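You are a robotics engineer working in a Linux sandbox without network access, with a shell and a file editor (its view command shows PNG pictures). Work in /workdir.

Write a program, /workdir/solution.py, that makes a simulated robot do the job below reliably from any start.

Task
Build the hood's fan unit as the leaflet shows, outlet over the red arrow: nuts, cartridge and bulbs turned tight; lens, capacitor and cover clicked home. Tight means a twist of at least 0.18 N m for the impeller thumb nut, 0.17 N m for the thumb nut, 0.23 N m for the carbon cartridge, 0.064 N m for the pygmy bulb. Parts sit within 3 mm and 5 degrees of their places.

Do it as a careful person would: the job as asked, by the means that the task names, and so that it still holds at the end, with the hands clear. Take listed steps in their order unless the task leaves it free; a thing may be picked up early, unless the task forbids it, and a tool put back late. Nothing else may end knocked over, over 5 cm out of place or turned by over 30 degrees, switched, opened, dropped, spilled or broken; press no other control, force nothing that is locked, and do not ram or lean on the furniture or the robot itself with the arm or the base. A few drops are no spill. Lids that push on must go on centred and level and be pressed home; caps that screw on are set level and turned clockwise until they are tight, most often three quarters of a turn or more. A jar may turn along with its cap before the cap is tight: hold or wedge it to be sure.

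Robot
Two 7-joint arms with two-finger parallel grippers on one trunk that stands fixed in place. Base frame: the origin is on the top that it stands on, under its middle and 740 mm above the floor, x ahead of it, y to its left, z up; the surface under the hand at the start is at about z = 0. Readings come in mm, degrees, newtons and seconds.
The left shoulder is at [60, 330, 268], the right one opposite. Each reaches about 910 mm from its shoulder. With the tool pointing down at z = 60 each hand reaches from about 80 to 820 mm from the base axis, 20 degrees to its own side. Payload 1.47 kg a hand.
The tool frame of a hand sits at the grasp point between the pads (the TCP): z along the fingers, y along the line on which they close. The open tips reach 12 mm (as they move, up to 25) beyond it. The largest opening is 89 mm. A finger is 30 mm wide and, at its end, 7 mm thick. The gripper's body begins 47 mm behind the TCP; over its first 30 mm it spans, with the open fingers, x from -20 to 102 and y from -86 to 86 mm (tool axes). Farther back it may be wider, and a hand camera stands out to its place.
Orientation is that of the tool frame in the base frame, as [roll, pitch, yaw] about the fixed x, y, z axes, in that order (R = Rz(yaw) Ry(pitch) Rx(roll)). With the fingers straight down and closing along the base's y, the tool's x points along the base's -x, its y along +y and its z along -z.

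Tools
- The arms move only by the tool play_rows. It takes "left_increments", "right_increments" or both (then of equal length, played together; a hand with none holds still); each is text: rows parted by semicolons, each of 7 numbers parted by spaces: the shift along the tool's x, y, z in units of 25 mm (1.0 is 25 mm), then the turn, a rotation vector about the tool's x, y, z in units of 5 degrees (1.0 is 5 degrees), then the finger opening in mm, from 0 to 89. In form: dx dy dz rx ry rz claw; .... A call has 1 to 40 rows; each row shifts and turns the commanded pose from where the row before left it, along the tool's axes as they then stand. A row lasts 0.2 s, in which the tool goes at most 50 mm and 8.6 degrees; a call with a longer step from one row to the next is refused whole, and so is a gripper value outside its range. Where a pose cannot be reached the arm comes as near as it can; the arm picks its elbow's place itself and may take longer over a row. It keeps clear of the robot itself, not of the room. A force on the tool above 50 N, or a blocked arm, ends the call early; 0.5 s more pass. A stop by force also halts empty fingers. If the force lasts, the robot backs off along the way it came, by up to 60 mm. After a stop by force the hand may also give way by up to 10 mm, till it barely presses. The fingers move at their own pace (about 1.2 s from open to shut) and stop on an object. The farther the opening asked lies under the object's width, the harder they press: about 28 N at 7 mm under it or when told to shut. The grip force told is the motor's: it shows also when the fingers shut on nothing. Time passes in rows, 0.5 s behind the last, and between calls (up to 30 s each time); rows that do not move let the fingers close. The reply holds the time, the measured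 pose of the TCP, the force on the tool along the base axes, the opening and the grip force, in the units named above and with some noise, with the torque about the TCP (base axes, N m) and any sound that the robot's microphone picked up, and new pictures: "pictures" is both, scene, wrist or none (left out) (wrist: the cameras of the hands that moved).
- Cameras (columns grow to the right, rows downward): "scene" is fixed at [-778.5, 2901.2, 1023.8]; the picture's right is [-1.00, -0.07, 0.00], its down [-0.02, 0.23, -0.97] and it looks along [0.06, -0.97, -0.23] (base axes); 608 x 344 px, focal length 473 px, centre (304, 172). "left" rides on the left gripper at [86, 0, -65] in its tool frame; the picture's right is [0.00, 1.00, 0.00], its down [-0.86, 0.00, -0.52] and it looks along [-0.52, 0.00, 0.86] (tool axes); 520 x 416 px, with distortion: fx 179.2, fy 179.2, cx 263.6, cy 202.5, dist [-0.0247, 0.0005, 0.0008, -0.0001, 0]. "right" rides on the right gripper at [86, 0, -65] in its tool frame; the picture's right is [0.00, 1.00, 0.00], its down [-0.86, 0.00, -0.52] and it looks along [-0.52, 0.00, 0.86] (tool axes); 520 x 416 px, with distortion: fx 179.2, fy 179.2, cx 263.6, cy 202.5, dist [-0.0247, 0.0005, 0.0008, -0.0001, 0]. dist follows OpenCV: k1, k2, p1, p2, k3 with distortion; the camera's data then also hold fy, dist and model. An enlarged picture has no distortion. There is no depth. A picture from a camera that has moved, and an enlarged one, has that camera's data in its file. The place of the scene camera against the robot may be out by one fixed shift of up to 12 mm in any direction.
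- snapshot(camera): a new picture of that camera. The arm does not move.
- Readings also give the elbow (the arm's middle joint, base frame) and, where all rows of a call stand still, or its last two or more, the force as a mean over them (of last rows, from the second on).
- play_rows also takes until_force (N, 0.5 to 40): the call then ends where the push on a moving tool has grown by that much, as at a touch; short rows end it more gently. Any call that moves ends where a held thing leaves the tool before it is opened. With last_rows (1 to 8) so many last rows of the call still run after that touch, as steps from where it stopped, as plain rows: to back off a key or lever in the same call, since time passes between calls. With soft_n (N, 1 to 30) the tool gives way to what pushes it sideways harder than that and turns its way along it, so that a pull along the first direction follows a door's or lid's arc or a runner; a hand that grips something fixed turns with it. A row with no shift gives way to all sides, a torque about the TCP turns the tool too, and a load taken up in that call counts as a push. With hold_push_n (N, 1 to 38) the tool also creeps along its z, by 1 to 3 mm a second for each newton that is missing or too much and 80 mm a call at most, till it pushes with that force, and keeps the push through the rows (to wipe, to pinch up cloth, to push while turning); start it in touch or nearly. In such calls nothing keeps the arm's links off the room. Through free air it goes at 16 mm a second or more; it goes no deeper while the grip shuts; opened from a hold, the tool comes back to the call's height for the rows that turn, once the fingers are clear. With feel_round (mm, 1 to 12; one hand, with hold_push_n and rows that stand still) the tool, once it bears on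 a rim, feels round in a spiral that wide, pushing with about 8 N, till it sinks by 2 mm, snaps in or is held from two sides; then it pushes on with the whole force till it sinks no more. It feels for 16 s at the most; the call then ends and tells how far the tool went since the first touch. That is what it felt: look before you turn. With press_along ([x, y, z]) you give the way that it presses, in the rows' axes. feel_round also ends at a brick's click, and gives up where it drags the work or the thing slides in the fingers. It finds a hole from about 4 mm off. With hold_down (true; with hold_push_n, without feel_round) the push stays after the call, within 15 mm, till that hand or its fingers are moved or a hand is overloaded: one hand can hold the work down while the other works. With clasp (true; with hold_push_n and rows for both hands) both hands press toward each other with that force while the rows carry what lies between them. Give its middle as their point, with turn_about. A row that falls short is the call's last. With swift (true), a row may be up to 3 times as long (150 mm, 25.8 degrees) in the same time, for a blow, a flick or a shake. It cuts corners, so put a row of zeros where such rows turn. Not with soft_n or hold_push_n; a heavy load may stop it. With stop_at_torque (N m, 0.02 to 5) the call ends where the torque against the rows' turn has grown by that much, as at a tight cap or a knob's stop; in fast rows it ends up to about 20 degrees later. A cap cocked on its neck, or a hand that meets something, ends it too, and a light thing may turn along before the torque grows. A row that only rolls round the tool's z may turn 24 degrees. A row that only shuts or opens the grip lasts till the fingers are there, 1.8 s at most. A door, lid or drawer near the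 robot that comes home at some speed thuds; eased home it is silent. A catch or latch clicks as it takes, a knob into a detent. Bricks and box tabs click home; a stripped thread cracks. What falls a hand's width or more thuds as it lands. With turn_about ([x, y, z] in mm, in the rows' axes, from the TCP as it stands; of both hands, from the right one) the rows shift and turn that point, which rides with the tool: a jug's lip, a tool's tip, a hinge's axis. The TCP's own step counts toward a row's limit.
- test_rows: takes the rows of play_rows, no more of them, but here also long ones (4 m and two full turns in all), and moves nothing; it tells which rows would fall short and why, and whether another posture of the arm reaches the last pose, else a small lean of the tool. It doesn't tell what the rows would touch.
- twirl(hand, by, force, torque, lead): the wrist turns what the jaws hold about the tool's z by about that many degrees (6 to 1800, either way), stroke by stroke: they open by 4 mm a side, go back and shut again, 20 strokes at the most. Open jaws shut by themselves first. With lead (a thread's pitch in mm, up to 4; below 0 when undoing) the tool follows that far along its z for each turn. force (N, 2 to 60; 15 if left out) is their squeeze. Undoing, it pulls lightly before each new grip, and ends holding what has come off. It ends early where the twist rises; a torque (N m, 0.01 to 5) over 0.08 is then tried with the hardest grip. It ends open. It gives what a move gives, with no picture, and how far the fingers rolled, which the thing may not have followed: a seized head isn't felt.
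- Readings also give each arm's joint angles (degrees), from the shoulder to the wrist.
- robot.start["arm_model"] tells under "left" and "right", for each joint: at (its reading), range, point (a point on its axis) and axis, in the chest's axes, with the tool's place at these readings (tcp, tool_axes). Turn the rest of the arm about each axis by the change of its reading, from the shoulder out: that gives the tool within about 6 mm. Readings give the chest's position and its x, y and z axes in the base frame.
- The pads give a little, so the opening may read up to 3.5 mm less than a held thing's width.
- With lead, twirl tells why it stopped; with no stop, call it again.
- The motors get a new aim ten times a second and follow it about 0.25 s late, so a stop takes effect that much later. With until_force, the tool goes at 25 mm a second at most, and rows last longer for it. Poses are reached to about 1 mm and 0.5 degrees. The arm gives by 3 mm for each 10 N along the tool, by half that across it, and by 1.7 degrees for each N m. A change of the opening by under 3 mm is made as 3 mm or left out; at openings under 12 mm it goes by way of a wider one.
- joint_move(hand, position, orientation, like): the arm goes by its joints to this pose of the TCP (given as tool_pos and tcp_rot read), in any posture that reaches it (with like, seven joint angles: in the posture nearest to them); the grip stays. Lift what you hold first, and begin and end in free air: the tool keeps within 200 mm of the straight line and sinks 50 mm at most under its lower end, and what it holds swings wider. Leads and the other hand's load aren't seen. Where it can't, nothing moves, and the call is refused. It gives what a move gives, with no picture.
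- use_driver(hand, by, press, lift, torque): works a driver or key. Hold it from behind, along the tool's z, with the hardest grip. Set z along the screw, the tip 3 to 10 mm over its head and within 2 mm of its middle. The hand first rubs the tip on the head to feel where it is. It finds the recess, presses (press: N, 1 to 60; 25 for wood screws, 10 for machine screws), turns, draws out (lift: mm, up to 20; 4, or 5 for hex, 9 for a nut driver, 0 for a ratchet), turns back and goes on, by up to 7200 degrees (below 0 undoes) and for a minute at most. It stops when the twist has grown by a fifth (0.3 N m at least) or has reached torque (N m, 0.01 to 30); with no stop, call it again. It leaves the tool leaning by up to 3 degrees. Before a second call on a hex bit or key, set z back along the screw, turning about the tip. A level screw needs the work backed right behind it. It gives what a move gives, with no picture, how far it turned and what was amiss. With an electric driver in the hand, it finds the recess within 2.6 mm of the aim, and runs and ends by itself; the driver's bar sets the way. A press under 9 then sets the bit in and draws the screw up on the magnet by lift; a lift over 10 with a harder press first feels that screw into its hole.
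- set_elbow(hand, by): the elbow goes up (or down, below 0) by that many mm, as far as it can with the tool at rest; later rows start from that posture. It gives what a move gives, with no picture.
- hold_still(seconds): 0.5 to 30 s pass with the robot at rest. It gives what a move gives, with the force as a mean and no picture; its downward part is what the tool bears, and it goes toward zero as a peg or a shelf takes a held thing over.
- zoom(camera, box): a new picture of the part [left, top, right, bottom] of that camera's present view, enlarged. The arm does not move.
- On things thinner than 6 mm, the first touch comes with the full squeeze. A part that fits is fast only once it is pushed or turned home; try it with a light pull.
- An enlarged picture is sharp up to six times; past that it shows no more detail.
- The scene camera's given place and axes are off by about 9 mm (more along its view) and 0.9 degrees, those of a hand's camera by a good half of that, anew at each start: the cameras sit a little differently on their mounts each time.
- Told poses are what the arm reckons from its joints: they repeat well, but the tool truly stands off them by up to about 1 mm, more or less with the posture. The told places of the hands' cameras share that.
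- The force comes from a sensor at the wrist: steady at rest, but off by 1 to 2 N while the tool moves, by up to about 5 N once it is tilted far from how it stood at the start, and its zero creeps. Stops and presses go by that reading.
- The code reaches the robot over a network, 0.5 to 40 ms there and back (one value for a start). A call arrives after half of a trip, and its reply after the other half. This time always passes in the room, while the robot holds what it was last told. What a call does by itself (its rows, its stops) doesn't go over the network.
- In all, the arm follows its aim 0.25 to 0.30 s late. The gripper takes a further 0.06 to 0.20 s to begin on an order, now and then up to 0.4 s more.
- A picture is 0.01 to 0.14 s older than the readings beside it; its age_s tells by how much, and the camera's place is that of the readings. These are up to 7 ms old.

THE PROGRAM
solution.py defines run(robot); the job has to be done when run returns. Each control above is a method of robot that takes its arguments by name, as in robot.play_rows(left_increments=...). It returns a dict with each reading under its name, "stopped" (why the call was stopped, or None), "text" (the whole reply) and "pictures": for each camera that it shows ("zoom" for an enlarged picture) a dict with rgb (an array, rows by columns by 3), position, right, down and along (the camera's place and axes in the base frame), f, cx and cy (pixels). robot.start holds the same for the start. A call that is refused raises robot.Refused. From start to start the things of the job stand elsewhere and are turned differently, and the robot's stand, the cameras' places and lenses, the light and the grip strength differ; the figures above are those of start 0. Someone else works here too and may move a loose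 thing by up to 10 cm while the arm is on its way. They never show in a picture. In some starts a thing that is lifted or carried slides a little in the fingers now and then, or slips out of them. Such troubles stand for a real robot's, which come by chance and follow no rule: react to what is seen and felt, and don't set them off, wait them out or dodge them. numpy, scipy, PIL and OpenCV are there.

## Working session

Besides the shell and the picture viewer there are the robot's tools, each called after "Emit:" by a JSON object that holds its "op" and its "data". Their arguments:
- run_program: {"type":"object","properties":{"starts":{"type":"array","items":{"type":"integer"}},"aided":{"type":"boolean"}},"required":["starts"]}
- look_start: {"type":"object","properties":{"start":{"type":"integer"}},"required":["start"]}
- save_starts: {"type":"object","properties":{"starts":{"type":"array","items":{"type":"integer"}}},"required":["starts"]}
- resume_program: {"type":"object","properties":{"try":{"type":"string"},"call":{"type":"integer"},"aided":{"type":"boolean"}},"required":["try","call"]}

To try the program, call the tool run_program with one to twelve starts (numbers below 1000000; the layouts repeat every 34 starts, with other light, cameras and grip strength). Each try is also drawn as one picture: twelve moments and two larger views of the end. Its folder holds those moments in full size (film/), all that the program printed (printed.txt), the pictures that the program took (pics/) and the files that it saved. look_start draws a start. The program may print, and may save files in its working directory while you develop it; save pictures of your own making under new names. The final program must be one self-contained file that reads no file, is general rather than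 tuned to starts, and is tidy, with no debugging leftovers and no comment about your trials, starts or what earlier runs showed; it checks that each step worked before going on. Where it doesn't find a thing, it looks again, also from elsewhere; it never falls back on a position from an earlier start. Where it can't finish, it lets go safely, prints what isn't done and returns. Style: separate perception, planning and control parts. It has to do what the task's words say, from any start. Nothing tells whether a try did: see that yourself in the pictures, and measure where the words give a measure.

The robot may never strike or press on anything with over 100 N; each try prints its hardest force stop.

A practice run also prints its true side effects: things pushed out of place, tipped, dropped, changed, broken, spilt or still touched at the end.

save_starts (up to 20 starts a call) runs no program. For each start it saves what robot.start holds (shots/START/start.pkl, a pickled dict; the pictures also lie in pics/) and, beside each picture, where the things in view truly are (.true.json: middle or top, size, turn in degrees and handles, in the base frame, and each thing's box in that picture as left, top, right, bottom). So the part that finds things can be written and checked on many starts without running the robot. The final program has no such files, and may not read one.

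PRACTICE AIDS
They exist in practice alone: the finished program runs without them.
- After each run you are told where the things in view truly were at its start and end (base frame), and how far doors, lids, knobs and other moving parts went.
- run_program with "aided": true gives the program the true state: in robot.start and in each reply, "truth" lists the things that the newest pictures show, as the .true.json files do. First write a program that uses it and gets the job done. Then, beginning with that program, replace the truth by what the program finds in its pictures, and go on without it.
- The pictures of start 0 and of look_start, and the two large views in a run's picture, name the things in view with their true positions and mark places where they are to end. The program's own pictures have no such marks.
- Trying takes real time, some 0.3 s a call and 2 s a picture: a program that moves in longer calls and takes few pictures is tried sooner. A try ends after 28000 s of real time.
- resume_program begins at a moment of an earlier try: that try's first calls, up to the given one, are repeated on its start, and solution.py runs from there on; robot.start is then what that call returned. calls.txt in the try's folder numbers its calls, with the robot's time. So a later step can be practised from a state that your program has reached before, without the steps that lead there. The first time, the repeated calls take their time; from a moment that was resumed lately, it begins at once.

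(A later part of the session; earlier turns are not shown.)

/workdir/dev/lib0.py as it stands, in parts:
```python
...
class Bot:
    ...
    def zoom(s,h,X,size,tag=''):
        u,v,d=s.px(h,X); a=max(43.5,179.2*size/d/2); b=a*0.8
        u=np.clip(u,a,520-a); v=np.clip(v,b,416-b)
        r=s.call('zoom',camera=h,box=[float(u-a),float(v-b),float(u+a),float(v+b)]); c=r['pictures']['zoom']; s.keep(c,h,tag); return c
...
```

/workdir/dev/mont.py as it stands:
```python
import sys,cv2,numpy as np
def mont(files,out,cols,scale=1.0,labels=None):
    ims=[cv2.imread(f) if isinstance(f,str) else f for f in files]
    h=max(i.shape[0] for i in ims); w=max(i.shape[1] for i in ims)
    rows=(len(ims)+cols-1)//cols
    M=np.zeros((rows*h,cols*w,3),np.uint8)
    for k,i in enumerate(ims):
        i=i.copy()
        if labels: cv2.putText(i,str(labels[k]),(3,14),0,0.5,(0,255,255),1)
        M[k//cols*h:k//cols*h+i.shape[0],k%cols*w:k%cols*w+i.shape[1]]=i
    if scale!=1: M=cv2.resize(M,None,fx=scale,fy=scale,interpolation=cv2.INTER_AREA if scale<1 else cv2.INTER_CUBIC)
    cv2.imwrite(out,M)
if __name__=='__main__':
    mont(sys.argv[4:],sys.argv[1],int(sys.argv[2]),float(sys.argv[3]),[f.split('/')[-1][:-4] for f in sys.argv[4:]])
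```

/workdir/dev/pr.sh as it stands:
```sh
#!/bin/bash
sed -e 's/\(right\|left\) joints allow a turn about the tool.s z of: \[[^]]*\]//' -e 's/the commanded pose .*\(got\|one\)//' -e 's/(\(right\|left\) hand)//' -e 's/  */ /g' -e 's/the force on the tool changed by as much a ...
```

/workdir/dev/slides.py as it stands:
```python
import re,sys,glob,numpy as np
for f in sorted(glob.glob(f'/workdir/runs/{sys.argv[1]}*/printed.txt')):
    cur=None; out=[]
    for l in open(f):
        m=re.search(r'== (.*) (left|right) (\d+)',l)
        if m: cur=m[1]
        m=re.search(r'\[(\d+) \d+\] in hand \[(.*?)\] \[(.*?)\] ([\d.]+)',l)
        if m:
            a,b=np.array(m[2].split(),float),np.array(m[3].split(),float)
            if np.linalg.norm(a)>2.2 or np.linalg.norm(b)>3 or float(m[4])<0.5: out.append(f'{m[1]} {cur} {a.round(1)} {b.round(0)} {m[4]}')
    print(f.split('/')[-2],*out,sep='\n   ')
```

View /workdir/runs/034_start125/film.png

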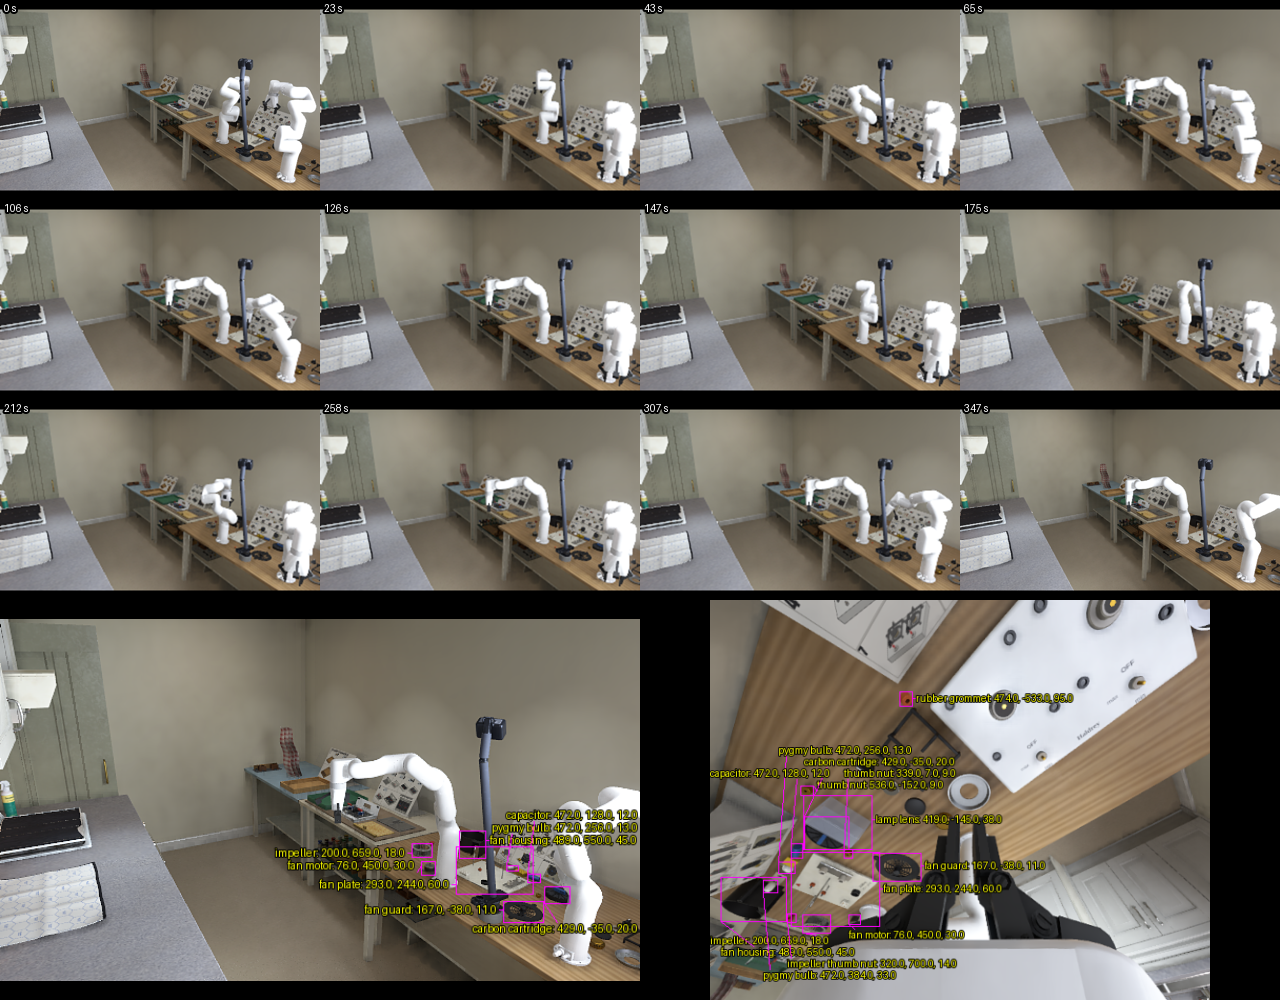

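```bash
cd /workdir && dev/pr.sh 034_start125 250 | head -14; sed -n 88,100p runs/034_start125/calls.txt | cut -c1-420; echo; sed -n 221,232p runs/034_start125/calls.txt | cut -c1-420; dev/pr.sh 034_start134 250 | head -16; ls runs/034_start125 | head -20
```

```text
[39 28] plate sighted [(np.float64(0.27), array([287., 245., 62.])), (np.float64(0.04), array([156., 5., 62.]))]
[62 49] mount left -150.0 150.0 [ 6.33 3.85 -7.76] [-0.11 0.18 -0.54] 0.912
[65 57] no glide True
[65 57] REFUSED joint_move was refused: it found no way there; nothing moved
[90 76] mount right -150.0 150.0 [-2.13 0.12 -4.41] [-0.26 -0.03 0.16] 0.897
[90 76] sighted [('leaflet', 0.58, 610.0, 193.0), ('housing', 0.68, 490.0, 551.0), ('guard', 0.66, 167.0, -39.0), ('guard', 0.44, 167.0, -39.0), ('guard', 0.43, 167.0, -39.0), ('guard', 0.42, 167.0, -39.0), ('cartridge', 0.53, 430.0, -35.0), ('cartri
[90 76] sighted [('motor', 0.52, 70.0, 463.0), ('motor', 0.36, 68.0, 456.0), ('lens', 0.48, 420.0, -145.0), ('bulb holder', 0.62, 469.0, 357.0), ('burner crown', 0.65, 203.0, -339.0), ('burner crown', 0.22, 474.0, 199.0), ('cover', 0.68, 466.0, 200.0
[90 76] sighted [('bulb', 0.7, 471.0, 385.0), ('bulb', 0.62, 472.0, 257.0), ('bulb', 0.38, 453.0, 264.0), ('bulb', 0.25, 452.0, 259.0), ('bulb', 0.24, 472.0, 260.0), ('bulb', 0.23, 572.0, 400.0), ('bulb', 0.21, 584.0, -14.0), ('impeller nut', 0.86, 3
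[95 115] slid [-0.26 0.31 -0.71] [-0.1 0.2 0.4] 42.3
[99 120] REFUSED joint_move was refused: it found no way there; nothing moved
[101 126] no glide True
[114 135] plate match [-1.35 0.09] 0.977 3142
[114 135] #### SAVED before grommet 1 real 281 cpu 44 mem 340
[114 135] == grommet 1 left 0 0.327 0.406 True
88 75.8 s zoom
89 75.8 s zoom
90 75.8 s zoom
91 105.8 s test_rows
92 108.4 s play_rows
93 112.5 s play_rows
94 114.0 s play_rows
95 115.4 s play_rows
96 116.7 s play_rows
97 118.0 s play_rows
98 118.3 s test_rows
99 120.0 s play_rows
100 123.5 s joint_move

221 313.9 s zoom
222 315.1 s play_rows
223 316.7 s play_rows
224 316.7 s zoom
225 318.1 s play_rows
226 318.3 s test_rows
227 318.4 s test_rows
228 319.1 s play_rows
229 319.8 s play_rows
230 321.3 s test_rows
231 321.3 s test_rows
232 322.1 s play_rows
[39 28] plate sighted [(np.float64(0.3), array([ 275., -230., 62.])), (np.float64(0.03), array([ 99., -239., 62.]))]
[62 46] mount left -150.0 150.0 [-0.14 2.93 -6.1 ] [-0.59 -0.29 -0.24] 0.906
[64 50] REFUSED joint_move was refused: it found no way there; nothing moved
[66 57] no glide True
[90 74] mount right -150.0 150.0 [-6.54 -2.12 8.25] [0.21 0.2 0.58] 0.898
[90 74] sighted [('leaflet', 0.52, 668.0, -234.0), ('housing', 0.9, 536.0, 191.0), ('guard', 0.86, 502.0, -625.0), ('guard', 0.59, 502.0, -625.0), ('guard', 0.59, 502.0, -625.0), ('guard', 0.58, 502.0, -625.0), ('cartridge', 0.87, 481.0, -443.0), ('c
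[90 74] sighted [('motor', 0.5, 318.0, -20.0), ('motor', 0.27, 320.0, -9.0), ('lens', 1.03, 85.0, -503.0), ('lens', 1.02, 85.0, -503.0), ('bulb holder', 0.79, 521.0, -120.0), ('bulb holder', 0.25, 705.0, -35.0), ('burner crown', 0.38, 252.0, -789.0),
[90 74] sighted [('bulb', 0.6, 498.0, -320.0), ('bulb', 0.54, 447.0, 2.0), ('bulb', 0.38, 477.0, -318.0), ('bulb', 0.37, 426.0, 6.0), ('bulb', 0.32, 447.0, 5.0), ('bulb', 0.28, 497.0, -317.0), ('bulb', 0.28, 418.0, -768.0), ('bulb', 0.27, 428.0, -763
[93 108] no glide True
[93 108] REFUSED joint_move was refused: it found no way there; nothing moved
[100 125] slid [ 1.93 -2.92 -0.07] [ 4.1 -4. -0.2] 42.4
[104 130] REFUSED joint_move was refused: it found no way there; nothing moved
[106 137] no glide True
[119 147] plate match [-0.76 2.06] 0.988 3094
[119 147] #### SAVED before grommet 1 real 293 cpu 44 mem 323
[119 147] == grommet 1 left 0 0.002 0.006 True
calls.txt
f_c0117_001_grommet.jpg
f_c0119_002_grommet.jpg
f_c0122_003_grommet.jpg
f_c0127_004_grommet.jpg
f_c0128_005_plate.jpg
f_c0128_006_plate.jpg
f_c0136_007_grommet.jpg
f_c0139_008_grommet.jpg
f_c0143_009_grommet.jpg
f_c0146_010_grommet.jpg
f_c0171_011_grommet.jpg
f_c0173_012_grommet.jpg
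f_c0176_013_grommet.jpg
f_c0180_014_grommet.jpg
f_c0181_015_plate.jpg
f_c0181_016_plate.jpg
f_c0188_017_grommet.jpg
f_c0196_018_grommet.jpg
f_c0198_019_grommet.jpg
```

```bash
cd /workdir && sed -n 95,104p runs/034_start134/calls.txt; cat > solution.py <<'EOF'
import numpy as np
from scipy.spatial.transform import Rotation
def run(robot):
    r=robot.start
    hand='left' if r['left_width']<60 else 'right'
    def show(r,tag): print(tag,r[hand+'_tool_pos'],r[hand+'_tcp_rot'],r[hand+'_ft_force'],r[hand+'_ft_torque'],r[hand+'_width'],r.get('stopped'))
    show(r,hand)
    R=Rotation.from_euler('xyz',r[hand+'_tcp_rot'],True).as_matrix()
    d=R.T@np.array([0.86,-0.5,0])
    for i in range(14):
        row=' '.join('%.4f'%v for v in d*3/25)+' 0 0 0 32'
        r=robot.play_rows(**{hand+'_increments':row+';0 0 0 0 0 0 32'})
        show(r,i)
        if r['stopped']: break
EOF
```

```text
95 115.6 s joint_move
96 115.6 s test_rows
97 118.0 s play_rows
98 122.2 s play_rows
99 123.7 s play_rows
100 125.2 s play_rows
101 127.0 s play_rows
102 128.3 s play_rows
103 128.6 s test_rows
104 130.1 s play_rows
```

Emit:
{"op": "resume_program", "data": {"try": "034_start134", "call": 99}}

```text
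start 134: the program ran to its end; ended at 137 s after 14 calls; force stops 0; side effects: fu plate is still touched; picture: runs/035_start134/film.png
truly, at the start (base frame, mm): fan plate middle [280.0, -232.0, 60.0], turned -1.0 degrees; rubber grommet middle [232.0, 291.0, 5.0], turned -180.0 degrees; rubber grommet middle [541.0, -11.0, 5.0], turned 67.0 degrees; rubber grommet middle [469.0, -105.0, 5.0], turned 148.0 degrees; fan motor middle [333.0, -20.0, 30.0], turned -123.0 degrees; impeller middle [257.0, 154.0, 18.0], turned -73.0 degrees; fan housing middle [534.0, 192.0, 45.0], turned 21.0 degrees; fan guard middle [503.0, -625.0, 11.0], turned 10.0 degrees; impeller thumb nut middle [302.0, 311.0, 14.0], turned -172.0 degrees; thumb nut middle [280.0, -467.0, 9.0], turned -149.0 degrees; thumb nut middle [333.0, -522.0, 9.0], turned 111.0 degrees; carbon cartridge middle [482.0, -443.0, 20.0], turned -85.0 degrees; pygmy bulb middle [499.0, -320.0, 13.0], turned -6.0 degrees; pygmy bulb middle [447.0, 3.0, 13.0], turned -8.0 degrees; lamp lens middle [86.0, -504.0, 25.0], turned -62.0 degrees; capacitor middle [202.0, -407.0, 12.0], turned 175.0 degrees
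truly, at the end (base frame, mm): fan plate middle [302.0, -248.0, 60.0], turned -2.0 degrees; rubber grommet middle [232.0, 291.0, 5.0], turned -180.0 degrees; rubber grommet middle [541.0, -11.0, 5.0], turned 67.0 degrees; rubber grommet middle [469.0, -105.0, 5.0], turned 148.0 degrees; fan motor middle [333.0, -20.0, 30.0], turned -123.0 degrees; impeller middle [257.0, 154.0, 18.0], turned -73.0 degrees; fan housing middle [534.0, 192.0, 45.0], turned 21.0 degrees; fan guard middle [503.0, -625.0, 11.0], turned 10.0 degrees; impeller thumb nut middle [302.0, 311.0, 14.0], turned -172.0 degrees; thumb nut middle [280.0, -467.0, 9.0], turned -149.0 degrees; thumb nut middle [333.0, -522.0, 9.0], turned 111.0 degrees; carbon cartridge middle [482.0, -443.0, 20.0], turned -85.0 degrees; pygmy bulb middle [499.0, -320.0, 13.0], turned -6.0 degrees; pygmy bulb middle [447.0, 3.0, 13.0], turned -8.0 degrees; lamp lens middle [86.0, -504.0, 25.0], turned -62.0 degrees; capacitor middle [202.0, -407.0, 12.0], turned 175.0 degrees
left [391.8, -245.5, 38.2] [-180.0, 0.0, 89.5] [1.7, -0.5, 0.1] [-0.13, -0.29, 0.3] 42.4 None
0 [391.8, -245.5, 38.2] [-179.9, -0.2, 89.5] [-3.1, 5.3, 3.6] [0.23, -0.1, 0.1] 42.4 None
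1 [392.0, -245.7, 38.2] [-179.6, -0.5, 89.4] [-9.1, 13.4, 7.0] [0.01, -0.08, 0.12] 42.4 None
2 [392.1, -245.9, 37.7] [-179.3, -0.8, 89.4] [-12.2, 16.7, 8.8] [0.08, 0.01, 0.11] 42.4 None
3 [393.5, -248.7, 37.3] [-178.8, -1.1, 89.1] [-12.2, 14.0, 8.5] [0.49, 0.55, -0.01] 42.4 None
4 [394.7, -251.0, 37.2] [-178.6, -1.1, 88.8] [-14.1, 14.6, 8.2] [-0.03, 0.03, -0.06] 42.4 None
5 [395.8, -252.7, 36.9] [-178.7, -1.0, 88.6] [-14.7, 13.7, 6.9] [0.13, 0.25, -0.17] 42.4 None
6 [398.5, -255.4, 36.9] [-178.7, -0.8, 88.3] [-14.7, 12.5, 7.9] [0.27, 0.39, -0.44] 42.4 None
7 [401.0, -257.7, 36.7] [-178.7, -0.7, 88.1] [-14.7, 11.1, 5.4] [-0.02, -0.02, -0.27] 42.4 None
8 [402.5, -259.1, 37.0] [-178.7, -0.7, 88.0] [-15.8, 10.7, 6.8] [0.46, 0.25, -0.41] 42.4 None
9 [404.5, -261.0, 36.8] [-178.7, -0.8, 87.9] [-17.1, 12.9, 8.6] [0.35, 0.4, -0.56] 42.4 None
10 [406.3, -262.1, 37.0] [-178.6, -0.8, 87.9] [-17.2, 12.1, 7.9] [0.34, 0.45, -0.55] 42.4 None
11 [409.1, -264.3, 37.0] [-178.5, -0.7, 87.8] [-17.5, 13.1, 8.3] [0.19, 0.29, -0.68] 42.4 None
12 [412.1, -266.2, 36.7] [-178.5, -0.6, 87.8] [-16.2, 10.7, 7.0] [0.11, 0.36, -0.69] 42.4 None
13 [414.0, -267.3, 36.8] [-178.5, -0.7, 87.8] [-17.0, 12.1, 7.5] [0.3, 0.54, -0.57] 42.4 None
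```

```bash
cd /workdir && cat > solution.py <<'EOF'
import numpy as np, cv2
from scipy.spatial.transform import Rotation
def run(robot):
    r=robot.start
    hand='right'
    print({k:v for k,v in r.items() if k not in('pictures','text','arm_model')})
    R=Rotation.from_euler('xyz',r[hand+'_tcp_rot'],True).as_matrix()
    print(R)
    for v in [(0,0,1),(0,0,-1),(1,0,0),(-1,0,0),(0,1,0),(0,-1,0),(1,-1,0),(1,-1,1),(1,0,1),(0,-1,1)]:
        d=R.T@np.array(v)/np.linalg.norm(v)
        row=' '.join('%.4f'%v for v in d*10/25)+' 0 0 0 10.3'
        t=robot.test_rows(**{hand+'_increments':';'.join([row]*8)})['text']
        print(v,t[:260].replace('\n',' | '))
    z=robot.zoom(camera='scene',box=[430,110,608,300])
    cv2.imwrite('z.png',z['pictures']['zoom']['rgb'][...,::-1])
    z=robot.snapshot(camera='right')
    cv2.imwrite('r.png',z['pictures']['right']['rgb'][...,::-1])
EOF
```

```text
(no output)
```

Emit:
{"op": "resume_program", "data": {"try": "034_start125", "call": 225}}

```text
start 125: the program ran to its end; ended at 332 s after 12 calls; force stops 1, the hardest at 64 N; side effects: fu grommet2 is still touched; picture: runs/036_start125/film.png
truly, at the start (base frame, mm): fan plate middle [293.0, 244.0, 60.0], turned -87.0 degrees; rubber grommet middle [344.0, 505.0, 5.0], turned 29.0 degrees; rubber grommet middle [219.0, 482.0, 5.0], turned 168.0 degrees; rubber grommet middle [70.0, 173.0, 5.0], turned -102.0 degrees; fan motor middle [76.0, 450.0, 30.0], turned 166.0 degrees; impeller middle [200.0, 659.0, 18.0], turned 96.0 degrees; fan housing middle [489.0, 550.0, 45.0], turned 107.0 degrees; fan guard middle [167.0, -38.0, 11.0], turned -175.0 degrees; impeller thumb nut middle [320.0, 700.0, 14.0], turned -112.0 degrees;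 thumb nut middle [536.0, -152.0, 9.0], turned -46.0 degrees; thumb nut middle [339.0, 7.0, 9.0], turned -174.0 degrees; carbon cartridge middle [429.0, -35.0, 20.0], turned -90.0 degrees; pygmy bulb middle [472.0, 384.0, 33.0], turned -94.0 degrees; pygmy bulb middle [472.0, 256.0, 13.0], turned -21.0 degrees; lamp lens middle [419.0, -145.0, 38.0], turned -90.0 degrees; capacitor middle [472.0, 128.0, 12.0], turned 100.0 degrees
truly, at the end (base frame, mm): fan plate middle [293.0, 245.0, 60.0], turned -87.0 degrees; rubber grommet middle [346.0, 285.0, 17.0], turned 65.0 degrees; rubber grommet middle [219.0, 482.0, 5.0], turned 168.0 degrees; rubber grommet middle [115.0, 251.0, 18.0], turned -95.0 degrees; fan motor middle [76.0, 450.0, 30.0], turned 166.0 degrees; impeller middle [200.0, 659.0, 18.0], turned 96.0 degrees; fan housing middle [489.0, 550.0, 45.0], turned 107.0 degrees; fan guard middle [167.0, -38.0, 11.0], turned -175.0 degrees; impeller thumb nut middle [320.0, 700.0, 14.0], turned -112.0 degrees; thumb nut middle [536.0, -152.0, 9.0], turned -46.0 degrees; thumb nut middle [339.0, 7.0, 9.0], turned -174.0 degrees; carbon cartridge middle [429.0, -35.0, 20.0], turned -90.0 degrees; pygmy bulb middle [472.0, 384.0, 33.0], turned -94.0 degrees; pygmy bulb middle [472.0, 256.0, 13.0], turned -21.0 degrees; lamp lens middle [419.0, -145.0, 38.0], turned -90.0 degrees; capacitor middle [472.0, 128.0, 12.0], turned 100.0 degrees
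{'stopped': None, 'clock': 331.7, 'left_tool_pos': [-410.0, 600.0, 339.8], 'left_tcp_rot': [179.9, -0.1, 149.8], 'left_ft_force': [0.3, 0.5, -0.1], 'left_ft_torque': [-0.07, 0.04, 0.0], 'left_width': 88.9, 'left_grasp_force': 0.1, 'left_joint angles': [-147.3, 13.1, -3.3, 82.4, 0.8, 84.5, -0.8], 'left_elbow': [-40.0, 391.1, 542.1], 'right_tool_pos': [117.8, 246.8, 44.4], 'right_tcp_rot': [-180.0, 30.1, -60.0], 'right_ft_force': [-0.2, -0.1, 0.1], 'right_ft_torque': [0.01, -0.01, 0.0], 'right_width': 15.0, 'right_grasp_force': 12.9, 'right_joint angles': [79.0, 28.0, 4.7, 118.4, 60.6, 17.9, 86.8], 'right_elbow': [91.0, -149.0, 502.1], 'right hand out of reach, approached as far as the arm can': "row 4 (row 4: the arm would meet the robot's body; short by 5.0 mm and 0.0 degrees)", "right joints allow a turn about the tool's z of": [0.0, 0.0], 'chest position': [-0.0, 0.2, 268.0], 'chest axes': [[1.0, 0.0, 0.0], [0.0, 1.0, 0.0], [0.0, 0.0, 1.0]], 'stops so far': '1, the hardest at 64 N'}
[[ 4.32575710e-01 -8.66025404e-01 -2.50755369e-01]
 [-7.49243108e-01 -5.00000000e-01  4.34321039e-01]
 [-5.01510737e-01 -8.32667268e-17 -8.65151421e-01]]
(0, 0, 1) right hand would fall short: row 1, 2, 3, 4, 5, 6, 7, 8 (row 1: the arm would meet the robot's body; short by 10.0 mm and 0.0 degrees; another posture of the arm reaches the last pose)
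(0, 0, -1) every row is in reach
(1, 0, 0) every row is in reach
(-1, 0, 0) right hand would fall short: row 1, 2, 3, 4, 5, 6, 7, 8 (row 1: the arm would meet the robot's body; short by 10.0 mm and 0.0 degrees; no clear posture reaches the last pose from here)
(0, 1, 0) right hand would fall short: row 1, 2, 3, 4, 5, 6, 7, 8 (row 1: the arm would meet the robot's body; short by 10.0 mm and 0.0 degrees; no clear posture reaches the last pose from here)
(0, -1, 0) every row is in reach
(1, -1, 0) every row is in reach
(1, -1, 1) every row is in reach
(1, 0, 1) every row is in reach
(0, -1, 1) every row is in reach
```

```bash
cd /workdir && dev/pr.sh 034_start102 200 | grep -n -A40 "SAVED before guard" | head -60; ls runs/034_start102/ | grep guard | head -30
```

```text
188:[369 584] #### SAVED before guard real 1019 cpu 86 mem 318
189-[369 584] == guard right 30 0.005 0.002 True
190-[372 594] no glide True
191-[372 594] REFUSED joint_move was refused: it found no way there; nothing moved
192-[377 602] confirm guard [-0.17 1.03] 0.926 326 0.025
193-[380 606] confirm guard [ 0.07 -0.18] 0.936 282 0.0
194-[382 610] gripped [-0.91 -0.05 -0.02] 23.8 23.8 27.6 [-0.4 0.3 -0.3]
195-[383 610] confirm guard [-0.37 -0. ] 0.922 244 0.0
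196-[386 615] STOPPED stopped in row 12 : the held thing left the tool; 
197-guard: the right arm did not get through: stopped in row 12 : the held thing left the tool; 
198-[390 627] no glide True
199-[403 637] plate match [ 0.1 -0.6] 0.797 4911
200-[409 642] confirm cartridge [-0.06 0.45] 0.926 108 None
201-[409 642] sighted [('guard', 0.31, 293.0, 122.0), ('guard', 0.2, 293.0, 123.0)]
202-[409 642] sighted []
203-[409 642] sighted []
204-[409 642] == guard right 9 6.605 0.028 True
205-[412 650] no glide True
206-[412 650] REFUSED joint_move was refused: it found no way there; nothing moved
207-[417 658] confirm guard [-1.88 2.52] 0.467 242 0.0
208-[421 664] confirm guard [-0.47 0.04] 0.339 242 0.0
209-guard: the guard isn't where it was
210-[427 671] confirm cartridge [0.25 0.34] 0.893 364 0.0
211-[427 671] confirm guard [ 1.68 -1.59] 0.65 220 0.0
212-[427 671] sighted []
213-[427 671] sighted []
214-[427 671] sighted []
215-[427 671] == guard right 9 8.482 0.028 True
216-[430 680] confirm guard [-1.59 1.52] 0.463 242 0.0
217-[432 684] confirm guard [-0.33 0.06] 0.349 241 0.0
218-guard: the guard isn't where it was
219-[438 691] confirm cartridge [-0.05 -0.27] 0.89 363 0.007
220-[438 691] confirm guard [ 1.65 -1.7 ] 0.655 220 0.0
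221-[438 691] sighted []
222-[438 691] sighted []
223-[438 691] sighted []
224-[438 691] == guard right 9 8.092 0.028 True
225-[441 700] confirm guard [-1.69 1.76] 0.455 242 0.0
226-[444 704] confirm guard [-0.64 -0.11] 0.361 241 0.0
227-guard: the fingers were stopped above the guard
228-[448 709] REFUSED joint_move was refused: it found no way there; nothing moved
f_c0377_092_guard.jpg
f_c0380_093_guard.jpg
f_c0383_094_guard.jpg
f_c0417_095_guard.jpg
f_c0421_096_guard.jpg
f_c0430_097_guard.jpg
f_c0432_098_guard.jpg
f_c0441_099_guard.jpg
f_c0444_100_guard.jpg
f_c0460_101_guard.jpg
f_c0463_102_guard.jpg
f_c0481_103_guard.jpg
f_c0484_104_guard.jpg
f_c0495_105_guard.jpg
f_c0497_106_guard.jpg
f_c0510_107_guard.jpg
f_c0513_108_guard.jpg
```

View /workdir/runs/034_start102/film.png

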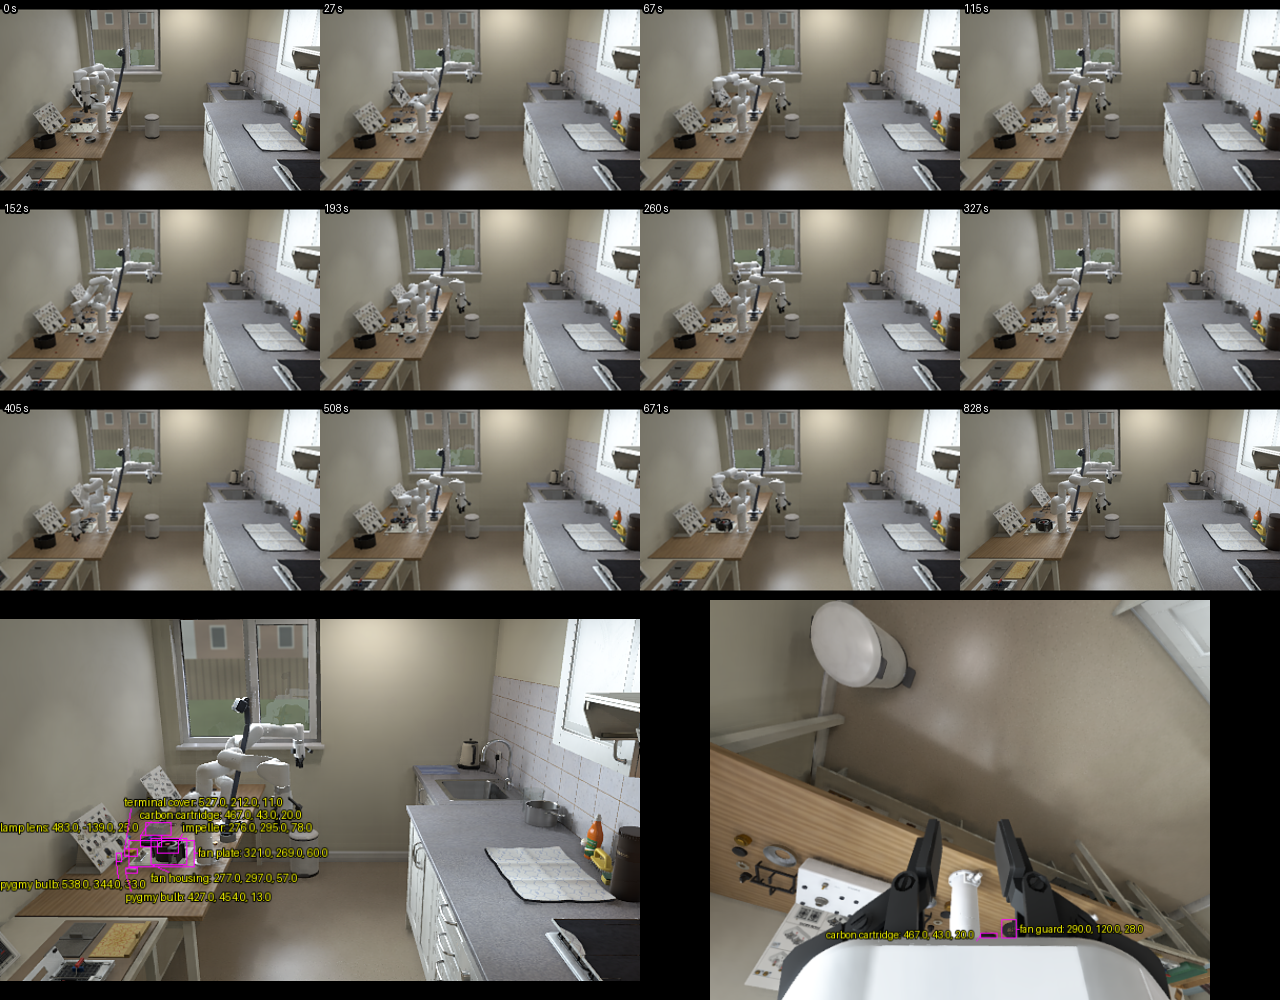

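```bash
cd /workdir && dev/pr.sh 034_start131 200 | grep -n -A24 "SAVED before cover" | head -40; ls runs/034_start131/ | grep cover | head -8; timeout 60 python dev/slides.py 034; grep -c . runs/034_start*/printed.txt; grep -H -v '^\[' runs/034_start1{13,19,26,33,31,34}/printed.txt | sort | uniq -c | cut -c1-200
```

```text
471:[847 1379] #### SAVED before cover real 2705 cpu 124 mem 318
472-[847 1379] == cover left 13 1.034 1.262 True
473-[850 1385] no glide True
474-[850 1385] REFUSED joint_move was refused: it found no way there; nothing moved
475-[855 1394] confirm cover [ 0.96 -3.01] 0.53 185 0.008
476-[858 1398] confirm cover [-0.01 -0.81] 0.481 183 0.774
477-cover: the cover isn't where it was
478-[860 1400] REFUSED joint_move was refused: it found no way there; nothing moved
479-[862 1407] no glide True
480-[869 1413] confirm leaflet [ 1.73 -2.1 ] 0.752 133 None
481-[869 1413] confirm capacitor [-0.88 0.24] 0.959 121 0.0
482-[869 1413] confirm bulb holder [-0.49 0.26] 0.981 363 0.119
483-[869 1413] confirm cover [-1.5 3.03] 0.943 192 0.0
484-[869 1413] sighted []
485-[869 1413] sighted []
486-[869 1413] sighted []
487-[869 1413] == cover left 13 1.027 1.262 True
488-[870 1419] no glide True
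489-[874 1426] confirm cover [ 1.08 -2.74] 0.489 184 0.0
490-[876 1429] confirm cover [-0.08 -1.47] 0.437 183 0.789
491-cover: the cover isn't where it was
492-[878 1431] REFUSED joint_move was refused: it found no way there; nothing moved
493-[880 1438] no glide True
494-[887 1442] confirm leaflet [-0.7 1.64] 0.766 141 None
495-[887 1442] confirm capacitor [0.08 0.17] 1.0 114 0.0
f_c0855_147_cover.jpg
f_c0858_148_cover.jpg
f_c0874_149_cover.jpg
f_c0876_150_cover.jpg
f_c0893_151_cover.jpg
f_c0896_152_cover.jpg
f_c0913_153_cover.jpg
f_c0915_154_cover.jpg
034_start102
034_start113
   522 cartridge [ 0.3 -0.3  3. ] [ 0. -1. -0.] 0.6
   707 cover [ 2.9 -0.2 -3. ] [0. 1. 0.] 0.83
034_start119
034_start125
034_start126
   150 grommet 3 [-0.3 -0.  -1.2] [ 0. -0.  0.] 0.444
   723 cover [0.8 0.  1.5] [-0. -5. -0.] 0.878
034_start131
   142 grommet 2 [-0.4 -0.1  0.2] [0. 0. 0.] 0.489
   142 grommet 2 [-3.1 -0.2  4.4] [ 0. -3.  0.] 0.733
034_start133
   732 lens [ 3.  -0.5  2.8] [-1. -4. -0.] 0.99
034_start134
runs/034_start102/printed.txt:273
runs/034_start113/printed.txt:422
runs/034_start119/printed.txt:416
runs/034_start125/printed.txt:109
runs/034_start126/printed.txt:460
runs/034_start131/printed.txt:584
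runs/034_start133/printed.txt:396
runs/034_start134/printed.txt:493
      1 runs/034_start113/printed.txt:The fan unit is built.
      1 runs/034_start119/printed.txt:The fan unit is built.
      1 runs/034_start119/printed.txt:bulb 1: the left arm found no way down
      1 runs/034_start126/printed.txt:The fan unit is built.
      1 runs/034_start126/printed.txt:impeller nut: the impeller nut isn't where it was
      1 runs/034_start131/printed.txt:Giving up: the cover couldn't be fitted
      1 runs/034_start131/printed.txt:Not done: cover, capacitor, lens
      1 runs/034_start131/printed.txt:bulb 1: the bulb isn't home
      8 runs/034_start131/printed.txt:cover: the cover isn't where it was
      1 runs/034_start133/printed.txt:The fan unit is built.
      1 runs/034_start134/printed.txt:Giving up: the cover couldn't be fitted
      1 runs/034_start134/printed.txt:Not done: cover, capacitor, lens
      8 runs/034_start134/printed.txt:cover: there is no way to take the cover
      1 runs/034_start134/printed.txt:impeller nut: the left arm did not get through: stopped in row 25 (left hand): the held thing left the tool; the commanded pose is now the measured one
      1 runs/034_start134/printed.txt:impeller: the impeller isn't where it was
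```

```bash
cd /workdir && timeout 60 python dev/mont.py v/a.png 2 1.0 runs/034_start131/f_c0855_147_cover.jpg runs/034_start131/f_c0858_148_cover.jpg; dev/pr.sh 034_start134 200 | grep -n -A42 "SAVED before impeller nut" ; dev/pr.sh 034_start131 200 | grep -n -B14 -A30 "bulb isn't home"; dev/pr.sh 034_start119 200 | grep -n -B14 -A10 "no way down"
```

```text
92:[247 382] #### SAVED before impeller nut real 651 cpu 78 mem 323
93-[247 382] == impeller nut left 1 2.685 2.568 True
94-[250 391] confirm impeller nut [ 0.56 -0.43] 0.876 105 0.0
95-[254 396] confirm impeller nut [ 0.06 -0.01] 0.928 111 0.0
96-[256 400] gripped [0.52 0.62 0.02] 25.6 25.2 22.9 [ 0.1 -0.1 0.7]
97-[257 400] confirm impeller nut [0.37 0.62] 0.977 87 0.009
98-[260 407] HEARD ['heard: thud']
99-[260 407] STOPPED stopped in row 25 : the held thing left the tool; 
100-impeller nut: the left arm did not get through: stopped in row 25 : the held thing left the tool; 
101-[264 417] no glide True
102-[277 427] plate match [-2.17 0.52] 0.99 3582
103-[278 433] no glide True
104-[285 441] confirm bulb [-0.69 -0.12] 0.953 106 0.108
105-[285 441] sighted []
106-[285 441] sighted []
107-[285 441] sighted [('impeller nut', 0.91, 260.0, -47.0)]
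108-[285 441] == impeller nut left 1 0.001 2.568 True
109-[288 450] confirm impeller nut [0.91 0.46] 0.876 105 0.0
110-[290 453] confirm impeller nut [0.16 0.13] 0.901 111 0.0
111-[292 457] gripped [-0.24 0.03 0.32] 25.6 25.2 27.5 [-0.3 0. -0.1]
112-[293 457] confirm impeller nut [1.09 0.22] 0.833 90 0.009
113-[297 462] in hand [ 0.82 -0.21 -0.96] [ 0.28 -0.09 0.03] 0.938 97
114-[298 462] plate [ 0.21 -0.01 0.31] [0. 0. 0.02] 0.935 1538
115-[301 466] pushed 3 [ 0.35 -0.24 11.55] [-0.2 0.1 0.2]
116-[302 471] STOPPED stopped in row 3 : it sank and bears again, or is held from two sides; 
117-[303 473] pushed 8 [1.05 1.16 4.65] [-0.5 0.6 0.4]
118-[303 473] sweep left -150.0 150.0 1.939
119-[304 475] turned 85.0 False 0.0 [-0.2 -0.9 -0.3]
120-[306 476] measured 0.915 117
121-[309 482] stroke [0.55 0.47 4.83] 26.0 -0.01
122-[310 485] turned 300.178 False 0.0 [-0.8 0.1 0. ]
123-[312 487] measured 0.94 116
124-[315 492] stroke [0.37 0.21 4.1 ] 26.0 -0.02
125-[316 496] turned 299.878 False 0.0 [-1. 0.4 0. ]
126-[318 497] measured 0.983 117
127-[321 503] stroke [0.73 0.32 3.42] 25.6 -0.02
128-[322 506] turned 300.378 False 0.0 [-2.9 1.9 -0.4]
129-[324 507] measured 0.966 118
130-[327 514] stroke [0.77 0.26 2.71] 26.0 -0.01
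131-[328 518] turned 300.177 False 0.0 [-3.3 2.4 1.8]
132-[330 520] measured 0.991 117
133-[333 525] stroke [0.98 0.16 2.07] 26.0 -0.02
134-[334 529] turned 300.177 False 0.0 [-3.5 2.6 2.4]
405-[731 1196] stroke [ 1.58 -0.14 3.68] 25.7 -0.01
406-[732 1199] turned 99.803 False 0.0 [-1.6 -1.8 0.7]
407-[734 1200] measured 0.929 99
408-[737 1205] stroke [ 1.61 -0.16 2.73] 25.7 -0.02
409-[738 1206] turned 25.103 True 0.0 [ 0.2 -0.7 0.1]
410-[739 1207] turned 2.7 True 0.09 [ 0.4 -0.3 0.1]
411-[740 1208] turned 2.9 True 0.12 [0.6 0.4 0.1]
412-[741 1210] turned 2.8 True 0.12 [ 0.4 0.4 -0.1]
413-[742 1211] turned 2.7 True 0.1 [ 0.4 0.5 -0.1]
414-[743 1212] turned 2.4 True 0.37 [ 0.4 0.7 -0.4]
415-[746 1215] on guide 0.0 [ 1.09 -0.18 3.19] 0.733 75
416-[746 1215] on guide 4.0 [ 1.08 -0.29 3.35] 0.773 75
417-[746 1215] on guide 8.0 [ 1.07 -0.4 3.51] 0.787 75
418-[746 1215] fitted bulb 1 True True [ 1.07 -0.4 3.51]
419:bulb 1: the bulb isn't home
420-[749 1219] REFUSED joint_move was refused: it found no way there; nothing moved
421-[751 1226] no glide True
422-[764 1235] plate match [-0.25 0.08] 0.938 3755
423-[765 1242] no glide True
424-[765 1242] REFUSED joint_move was refused: it found no way there; nothing moved
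425-[773 1256] on guide 0.0 [-0.21 1.13 2.93] 0.753 150
426-[773 1256] fitted bulb 1 True True [-0.21 1.13 2.93]
427-[773 1256] sweep left -20.0 80.0 5.941
428-[776 1262] measured 0.68 75
429-[780 1268] turned 0.003 True 0.0 [ 0.4 0.5 -0.2]
430-[781 1270] turned 2.6 True 0.08 [ 0.6 0.4 -0.4]
431-[782 1271] turned 2.5 True 0.13 [ 0.6 0.6 -0.5]
432-[783 1272] turned 2.1 True 0.35 [ 0.2 0.7 -0.5]
433-[786 1275] on guide 0.0 [0.88 0.07 2.37] 0.72 75
434-[786 1275] on guide 4.0 [ 0.93 -0.04 2.54] 0.733 75
435-[786 1275] on guide 8.0 [ 0.98 -0.14 2.71] 0.733 75
436-[786 1275] on guide 12.0 [ 0.78 0.25 10.98] 0.22 82
437-[786 1275] on guide 16.0 [ 0.59 0.4 17.22] 0.145 83
438-[786 1275] on guide 20.0 [ 0.08 0.08 21.18] 0.059 85
439-[786 1275] fitted bulb 1 True True [0.88 0.07 2.37]
440-[786 1275] #### SAVED before bulb 2 real 2585 cpu 119 mem 318
441-[786 1275] == bulb 2 right 5 1.071 1.204 True
442-[788 1279] REFUSED joint_move was refused: it found no way there; nothing moved
443-[790 1285] no glide True
444-[794 1293] confirm bulb [-1.26 -6.94] 0.941 101 0.138
445-[797 1297] confirm bulb [ 0.17 -0.06] 0.921 101 0.154
446-[799 1301] gripped [-0.14 0.21 0.07] 25.7 26 27.5 [ 0. -1.2 0.9]
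447-[800 1301] confirm bulb [-0.11 0.64] 0.88 75 0.157
448-[804 1312] in hand [-0.53 -0.06 -0.07] [ 0.36 0.19 -0.21] 0.878 74
449-[805 1312] plate [ 0.37 -0.24 -0.09] [ 0. -0. 0.06] 0.917 1729
262-[522 835] turned 0.3 True 0.52 [ 0.3 -0.8 -3.2]
263-[525 838] on guide 0.0 [-0.02 1.26 -0.58] 0.702 302
264-[525 838] on guide 4.0 [-0.02 1.25 -0.53] 0.705 302
265-[525 838] on guide 8.0 [0.71 0.83 5.69] 0.435 322
266-[525 838] on guide 12.0 [ 0.81 0.5 10.15] 0.345 322
267-[525 838] on guide 16.0 [ 0.33 0.22 14.74] 0.31 319
268-[525 838] on guide 20.0 [-0.05 0.25 18.89] 0.278 317
269-[525 838] fitted cartridge True True [-0.02 1.26 -0.58]
270-[525 838] #### SAVED before bulb 1 real 1705 cpu 90 mem 325
271-[525 838] == bulb 1 left 6 5.499 1.318 True
272-[526 838] test_rows (row 23: the arm would meet the robot's body; short by 3.0 mm and 3.0 degrees; another posture of the arm reaches the last pose)
273-[526 838] no glide False
274-[530 845] test_rows (row 4: joint 4, 7 at its end (1 is at the shoulder); short by 11.0 mm and 0.0 degrees; another posture of the arm reaches the last pose)
275-[530 845] no glide False
276:bulb 1: the left arm found no way down
277-[537 850] confirm bulb holder [ 0.2 -1.32] 0.978 357 0.073
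278-[537 850] confirm bulb [-0.67 -0.76] 0.953 127 0.062
279-[537 850] confirm bulb [ 0.48 -1.25] 0.961 103 0.071
280-[537 850] sighted []
281-[537 850] sighted []
282-[537 850] sighted []
283-[537 850] == bulb 1 left 7 5.497 1.318 True
284-[540 859] confirm bulb [-0.18 0.48] 0.846 104 0.182
285-[542 862] confirm bulb [-0.2 -0.5] 0.898 108 0.175
286-[544 866] gripped [ 0.28 0.16 -0.16] 25.8 26 27.3 [ 0.2 0. -0.3]
```

View /workdir/v/a.png

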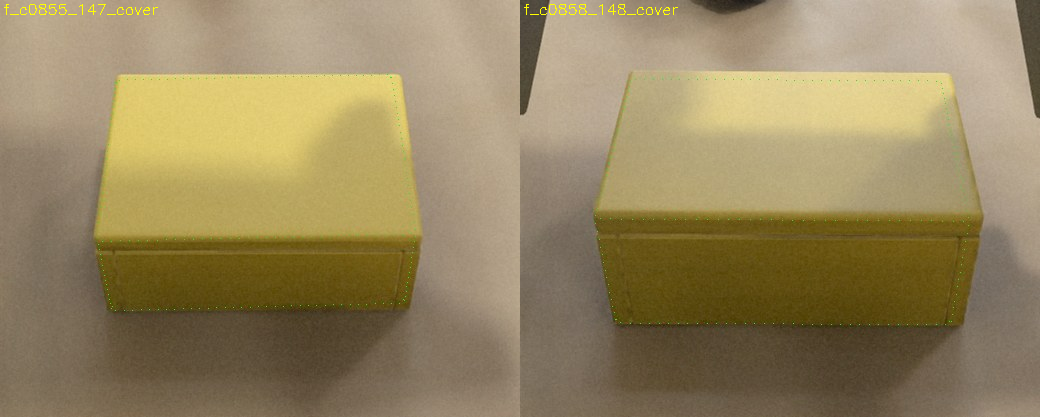

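```bash
cd /workdir && grep -H "mount" runs/034_start*/printed.txt | cut -c1-150; for s in 113 119 126 131 133 134; do echo == $s; grep -h "fitted\|==" runs/034_start$s/printed.txt | awk '/==/{h=$0; sub(/.*== /,"",h); n=split(h,a," "); hand=(h~/left/)?"L":"R"} /fitted/{s=$0; sub(/.*fitted /,"",s); printf "%s %s | ", hand, s} END{print ""}' | sed 's/True True//g; s/  */ /g'; done
```

```text
runs/034_start102/printed.txt:[62 49] mount left -150.0 150.0 [-2.87  2.26  1.79] [ 0.04 -0.25 -0.23] 0.914
runs/034_start102/printed.txt:[89 78] mount right -150.0 150.0 [-2.9   0.31 -5.91] [ 0.38 -0.36 -0.09] 0.91
runs/034_start113/printed.txt:[62 48] mount left -150.0 150.0 [-4.87  3.44 -4.86] [0.23 0.19 0.28] 0.914
runs/034_start113/printed.txt:[90 76] mount right -150.0 150.0 [-3.34  0.56 -2.42] [ 0.01  0.04 -0.05] 0.903
runs/034_start119/printed.txt:[62 48] mount left -150.0 150.0 [-1.45 -3.48 -0.88] [ 0.43  0.15 -0.67] 0.921
runs/034_start119/printed.txt:[89 76] mount right -150.0 150.0 [4.32 5.65 8.63] [0.06 0.07 0.02] 0.876
runs/034_start125/printed.txt:[62 49] mount left -150.0 150.0 [ 6.33  3.85 -7.76] [-0.11  0.18 -0.54] 0.912
runs/034_start125/printed.txt:[90 76] mount right -150.0 150.0 [-2.13  0.12 -4.41] [-0.26 -0.03  0.16] 0.897
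runs/034_start126/printed.txt:[62 44] mount left -150.0 150.0 [ 0.26 -2.94  3.06] [-0.04  0.28 -0.46] 0.912
runs/034_start126/printed.txt:[90 70] mount right -150.0 150.0 [3.39 2.23 1.87] [ 0.18  0.52 -0.12] 0.86
runs/034_start131/printed.txt:[62 50] mount left -150.0 150.0 [  0.04  -0.71 -11.18] [ 0.65 -1.1   0.64] 0.903
runs/034_start131/printed.txt:[90 78] mount right -150.0 150.0 [ 2.83 -0.64  6.18] [-0.29 -0.22  0.14] 0.896
runs/034_start133/printed.txt:[62 50] mount left -150.0 150.0 [ 1.55  1.43 -0.98] [ 0.19  0.61 -0.49] 0.881
runs/034_start133/printed.txt:[89 79] mount right -150.0 150.0 [-2.44 -0.95 -6.57] [ 0.9   0.12 -0.07] 0.921
runs/034_start134/printed.txt:[62 46] mount left -150.0 150.0 [-0.14  2.93 -6.1 ] [-0.59 -0.29 -0.24] 0.906
runs/034_start134/printed.txt:[90 74] mount right -150.0 150.0 [-6.54 -2.12  8.25] [0.21 0.2  0.58] 0.898
== 113
R grommet 1 [-0.21 -0.13 0.63] | L grommet 2 [-0.28 0.05 0.22] | R grommet 3 [-0.08 -0.28 0.27] | L motor [-0.76 0.28 -0.9 ] | R impeller [-0.35 0.37 -0.3 ] | L impeller nut [-0.43 -0.13 -0.55] | L housing [ 0.32 -0.86 0.97] | R guard [ 0.09 0.11 -1.1 ] | R thumb nut 1 [-0.99 0.1 -0.41] | R thumb nut 2 [-0.05 0.4 -0.34] | R cartridge [ 0.71 -0.02 0.04] | R bulb 1 [-0.77 0.87 -0.31] | R bulb 2 [0.34 0.31 0.42] | L cover [-0.7 0.45 1.02] | R capacitor [-0.58 0.52 1.62] | R lens [-0.3 0.09 -0.32] | 
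== 119
L grommet 1 [ 0.44 -0.2 0.13] | R grommet 2 [0.39 0.27 0.19] | L grommet 3 [-0.53 -0.07 0.54] | L motor [-0.28 -0.37 -0.34] | L impeller [ 0.08 -0.39 -0.07] | L impeller nut [ 0.13 0.29 -1.21] | L housing [ 0.62 -1.29 0.95] | L guard [0.21 1.04 0.21] | L thumb nut 1 [-0.52 -0.15 -0.3 ] | L thumb nut 2 [-0.16 0.15 -0.45] | L cartridge [-0.02 1.26 -0.58] | L bulb 1 [0.07 0.18 0.32] | R bulb 2 [-0.24 0.57 -0.15] | L cover [0.55 0.42 1.47] | R capacitor [-0.06 -0.14 0.64] | R lens [-0.17 0.43 -0.13] | 
== 126
L grommet 1 [-0.17 0.47 -0.09] | L grommet 2 [0.11 0.22 0.62] | L grommet 3 [-0.64 -0.27 0.67] | L motor [-0.16 0.31 -0.62] | R impeller [ 0.27 0.3 -0.3 ] | R impeller nut [-0.33 0.03 -0.34] | R housing [0.12 0.74 0.62] | R guard [0.12 0.61 0.51] | R thumb nut 1 [ 0.03 -0.5 0.4 ] | R thumb nut 2 [-0.29 -0.14 -0.27] | R cartridge [0.06 0.2 0.62] | L bulb 1 [-0.14 -0.12 0.04] | R bulb 2 [-0.62 -0.51 -0.49] | R cover [-0.38 0.44 0.11] | R capacitor [1.16 1.42 0.33] | R lens [-0.7 -0.9 -0.94] | 
== 131
L grommet 1 [-0.32 0.09 -0.14] | R grommet 2 [-0.08 -0.31 0.69] | L grommet 3 [-0.11 0.44 -0.27] | L motor [-0.19 -0.06 -0.34] | R impeller [ 0.07 0.03 -0.42] | L impeller nut [-0.31 0.41 -0.57] | R housing [-0. -0.57 0.58] | R guard [ 0.59 -0.07 -0.5 ] | R thumb nut 1 [-0.1 0.67 -1.04] | R thumb nut 2 [-0.27 0.17 0.14] | R cartridge [ 0.43 -1.13 -0.07] | R bulb 1 [ 1.07 -0.4 3.51] | R bulb 1 [-0.21 1.13 2.93] | R bulb 1 [0.88 0.07 2.37] | R bulb 2 [0.26 0.21 0.81] | L Giving up: the cover couldn't be fitted | 
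== 133
L grommet 1 [ 0.11 -0.01 0.41] | L grommet 2 [ 0.12 0.33 -0.42] | L grommet 3 [0.03 0.14 0.38] | L motor [ 0.25 0.19 -0.38] | L impeller [ 0.27 0.42 -0.13] | L impeller nut [-0.22 0.05 -0.79] | L housing [0.45 0.19 0.76] | L guard [-0.31 -0.02 -0.87] | L thumb nut 1 [-1.02 -0.23 -0.09] | L thumb nut 2 [-0.62 -0.3 -0.53] | L cartridge [ 0.51 0.35 -0.45] | L bulb 1 [-0.06 -0.04 0.09] | L bulb 2 [-0.61 0.13 0.64] | L cover [-1.15 0.09 1.02] | L capacitor [-0.12 -0.94 -0.82] | L lens [-0.51 -0.56 -1.61] | 
== 134
L grommet 1 [-0.09 0.62 0.18] | L grommet 2 [-0.34 0.4 -0.88] | R grommet 3 [-0.2 -0.45 -0.34] | L motor [-0.16 0.71 -0.12] | L impeller [ 0.33 0.67 -0.3 ] | L impeller nut [-0.36 -0.31 -1. ] | L housing [ 0.78 -0.16 0.61] | R guard [0.4 0.5 1.22] | R thumb nut 1 [-0.09 -0.67 -0.09] | R thumb nut 2 [0.15 0.27 0.12] | R cartridge [-0.07 -1.46 0.69] | L bulb 1 [ 0.06 -0.06 0.53] | R bulb 2 [0.04 0.4 1.62] | R Giving up: the cover couldn't be fitted | 
```

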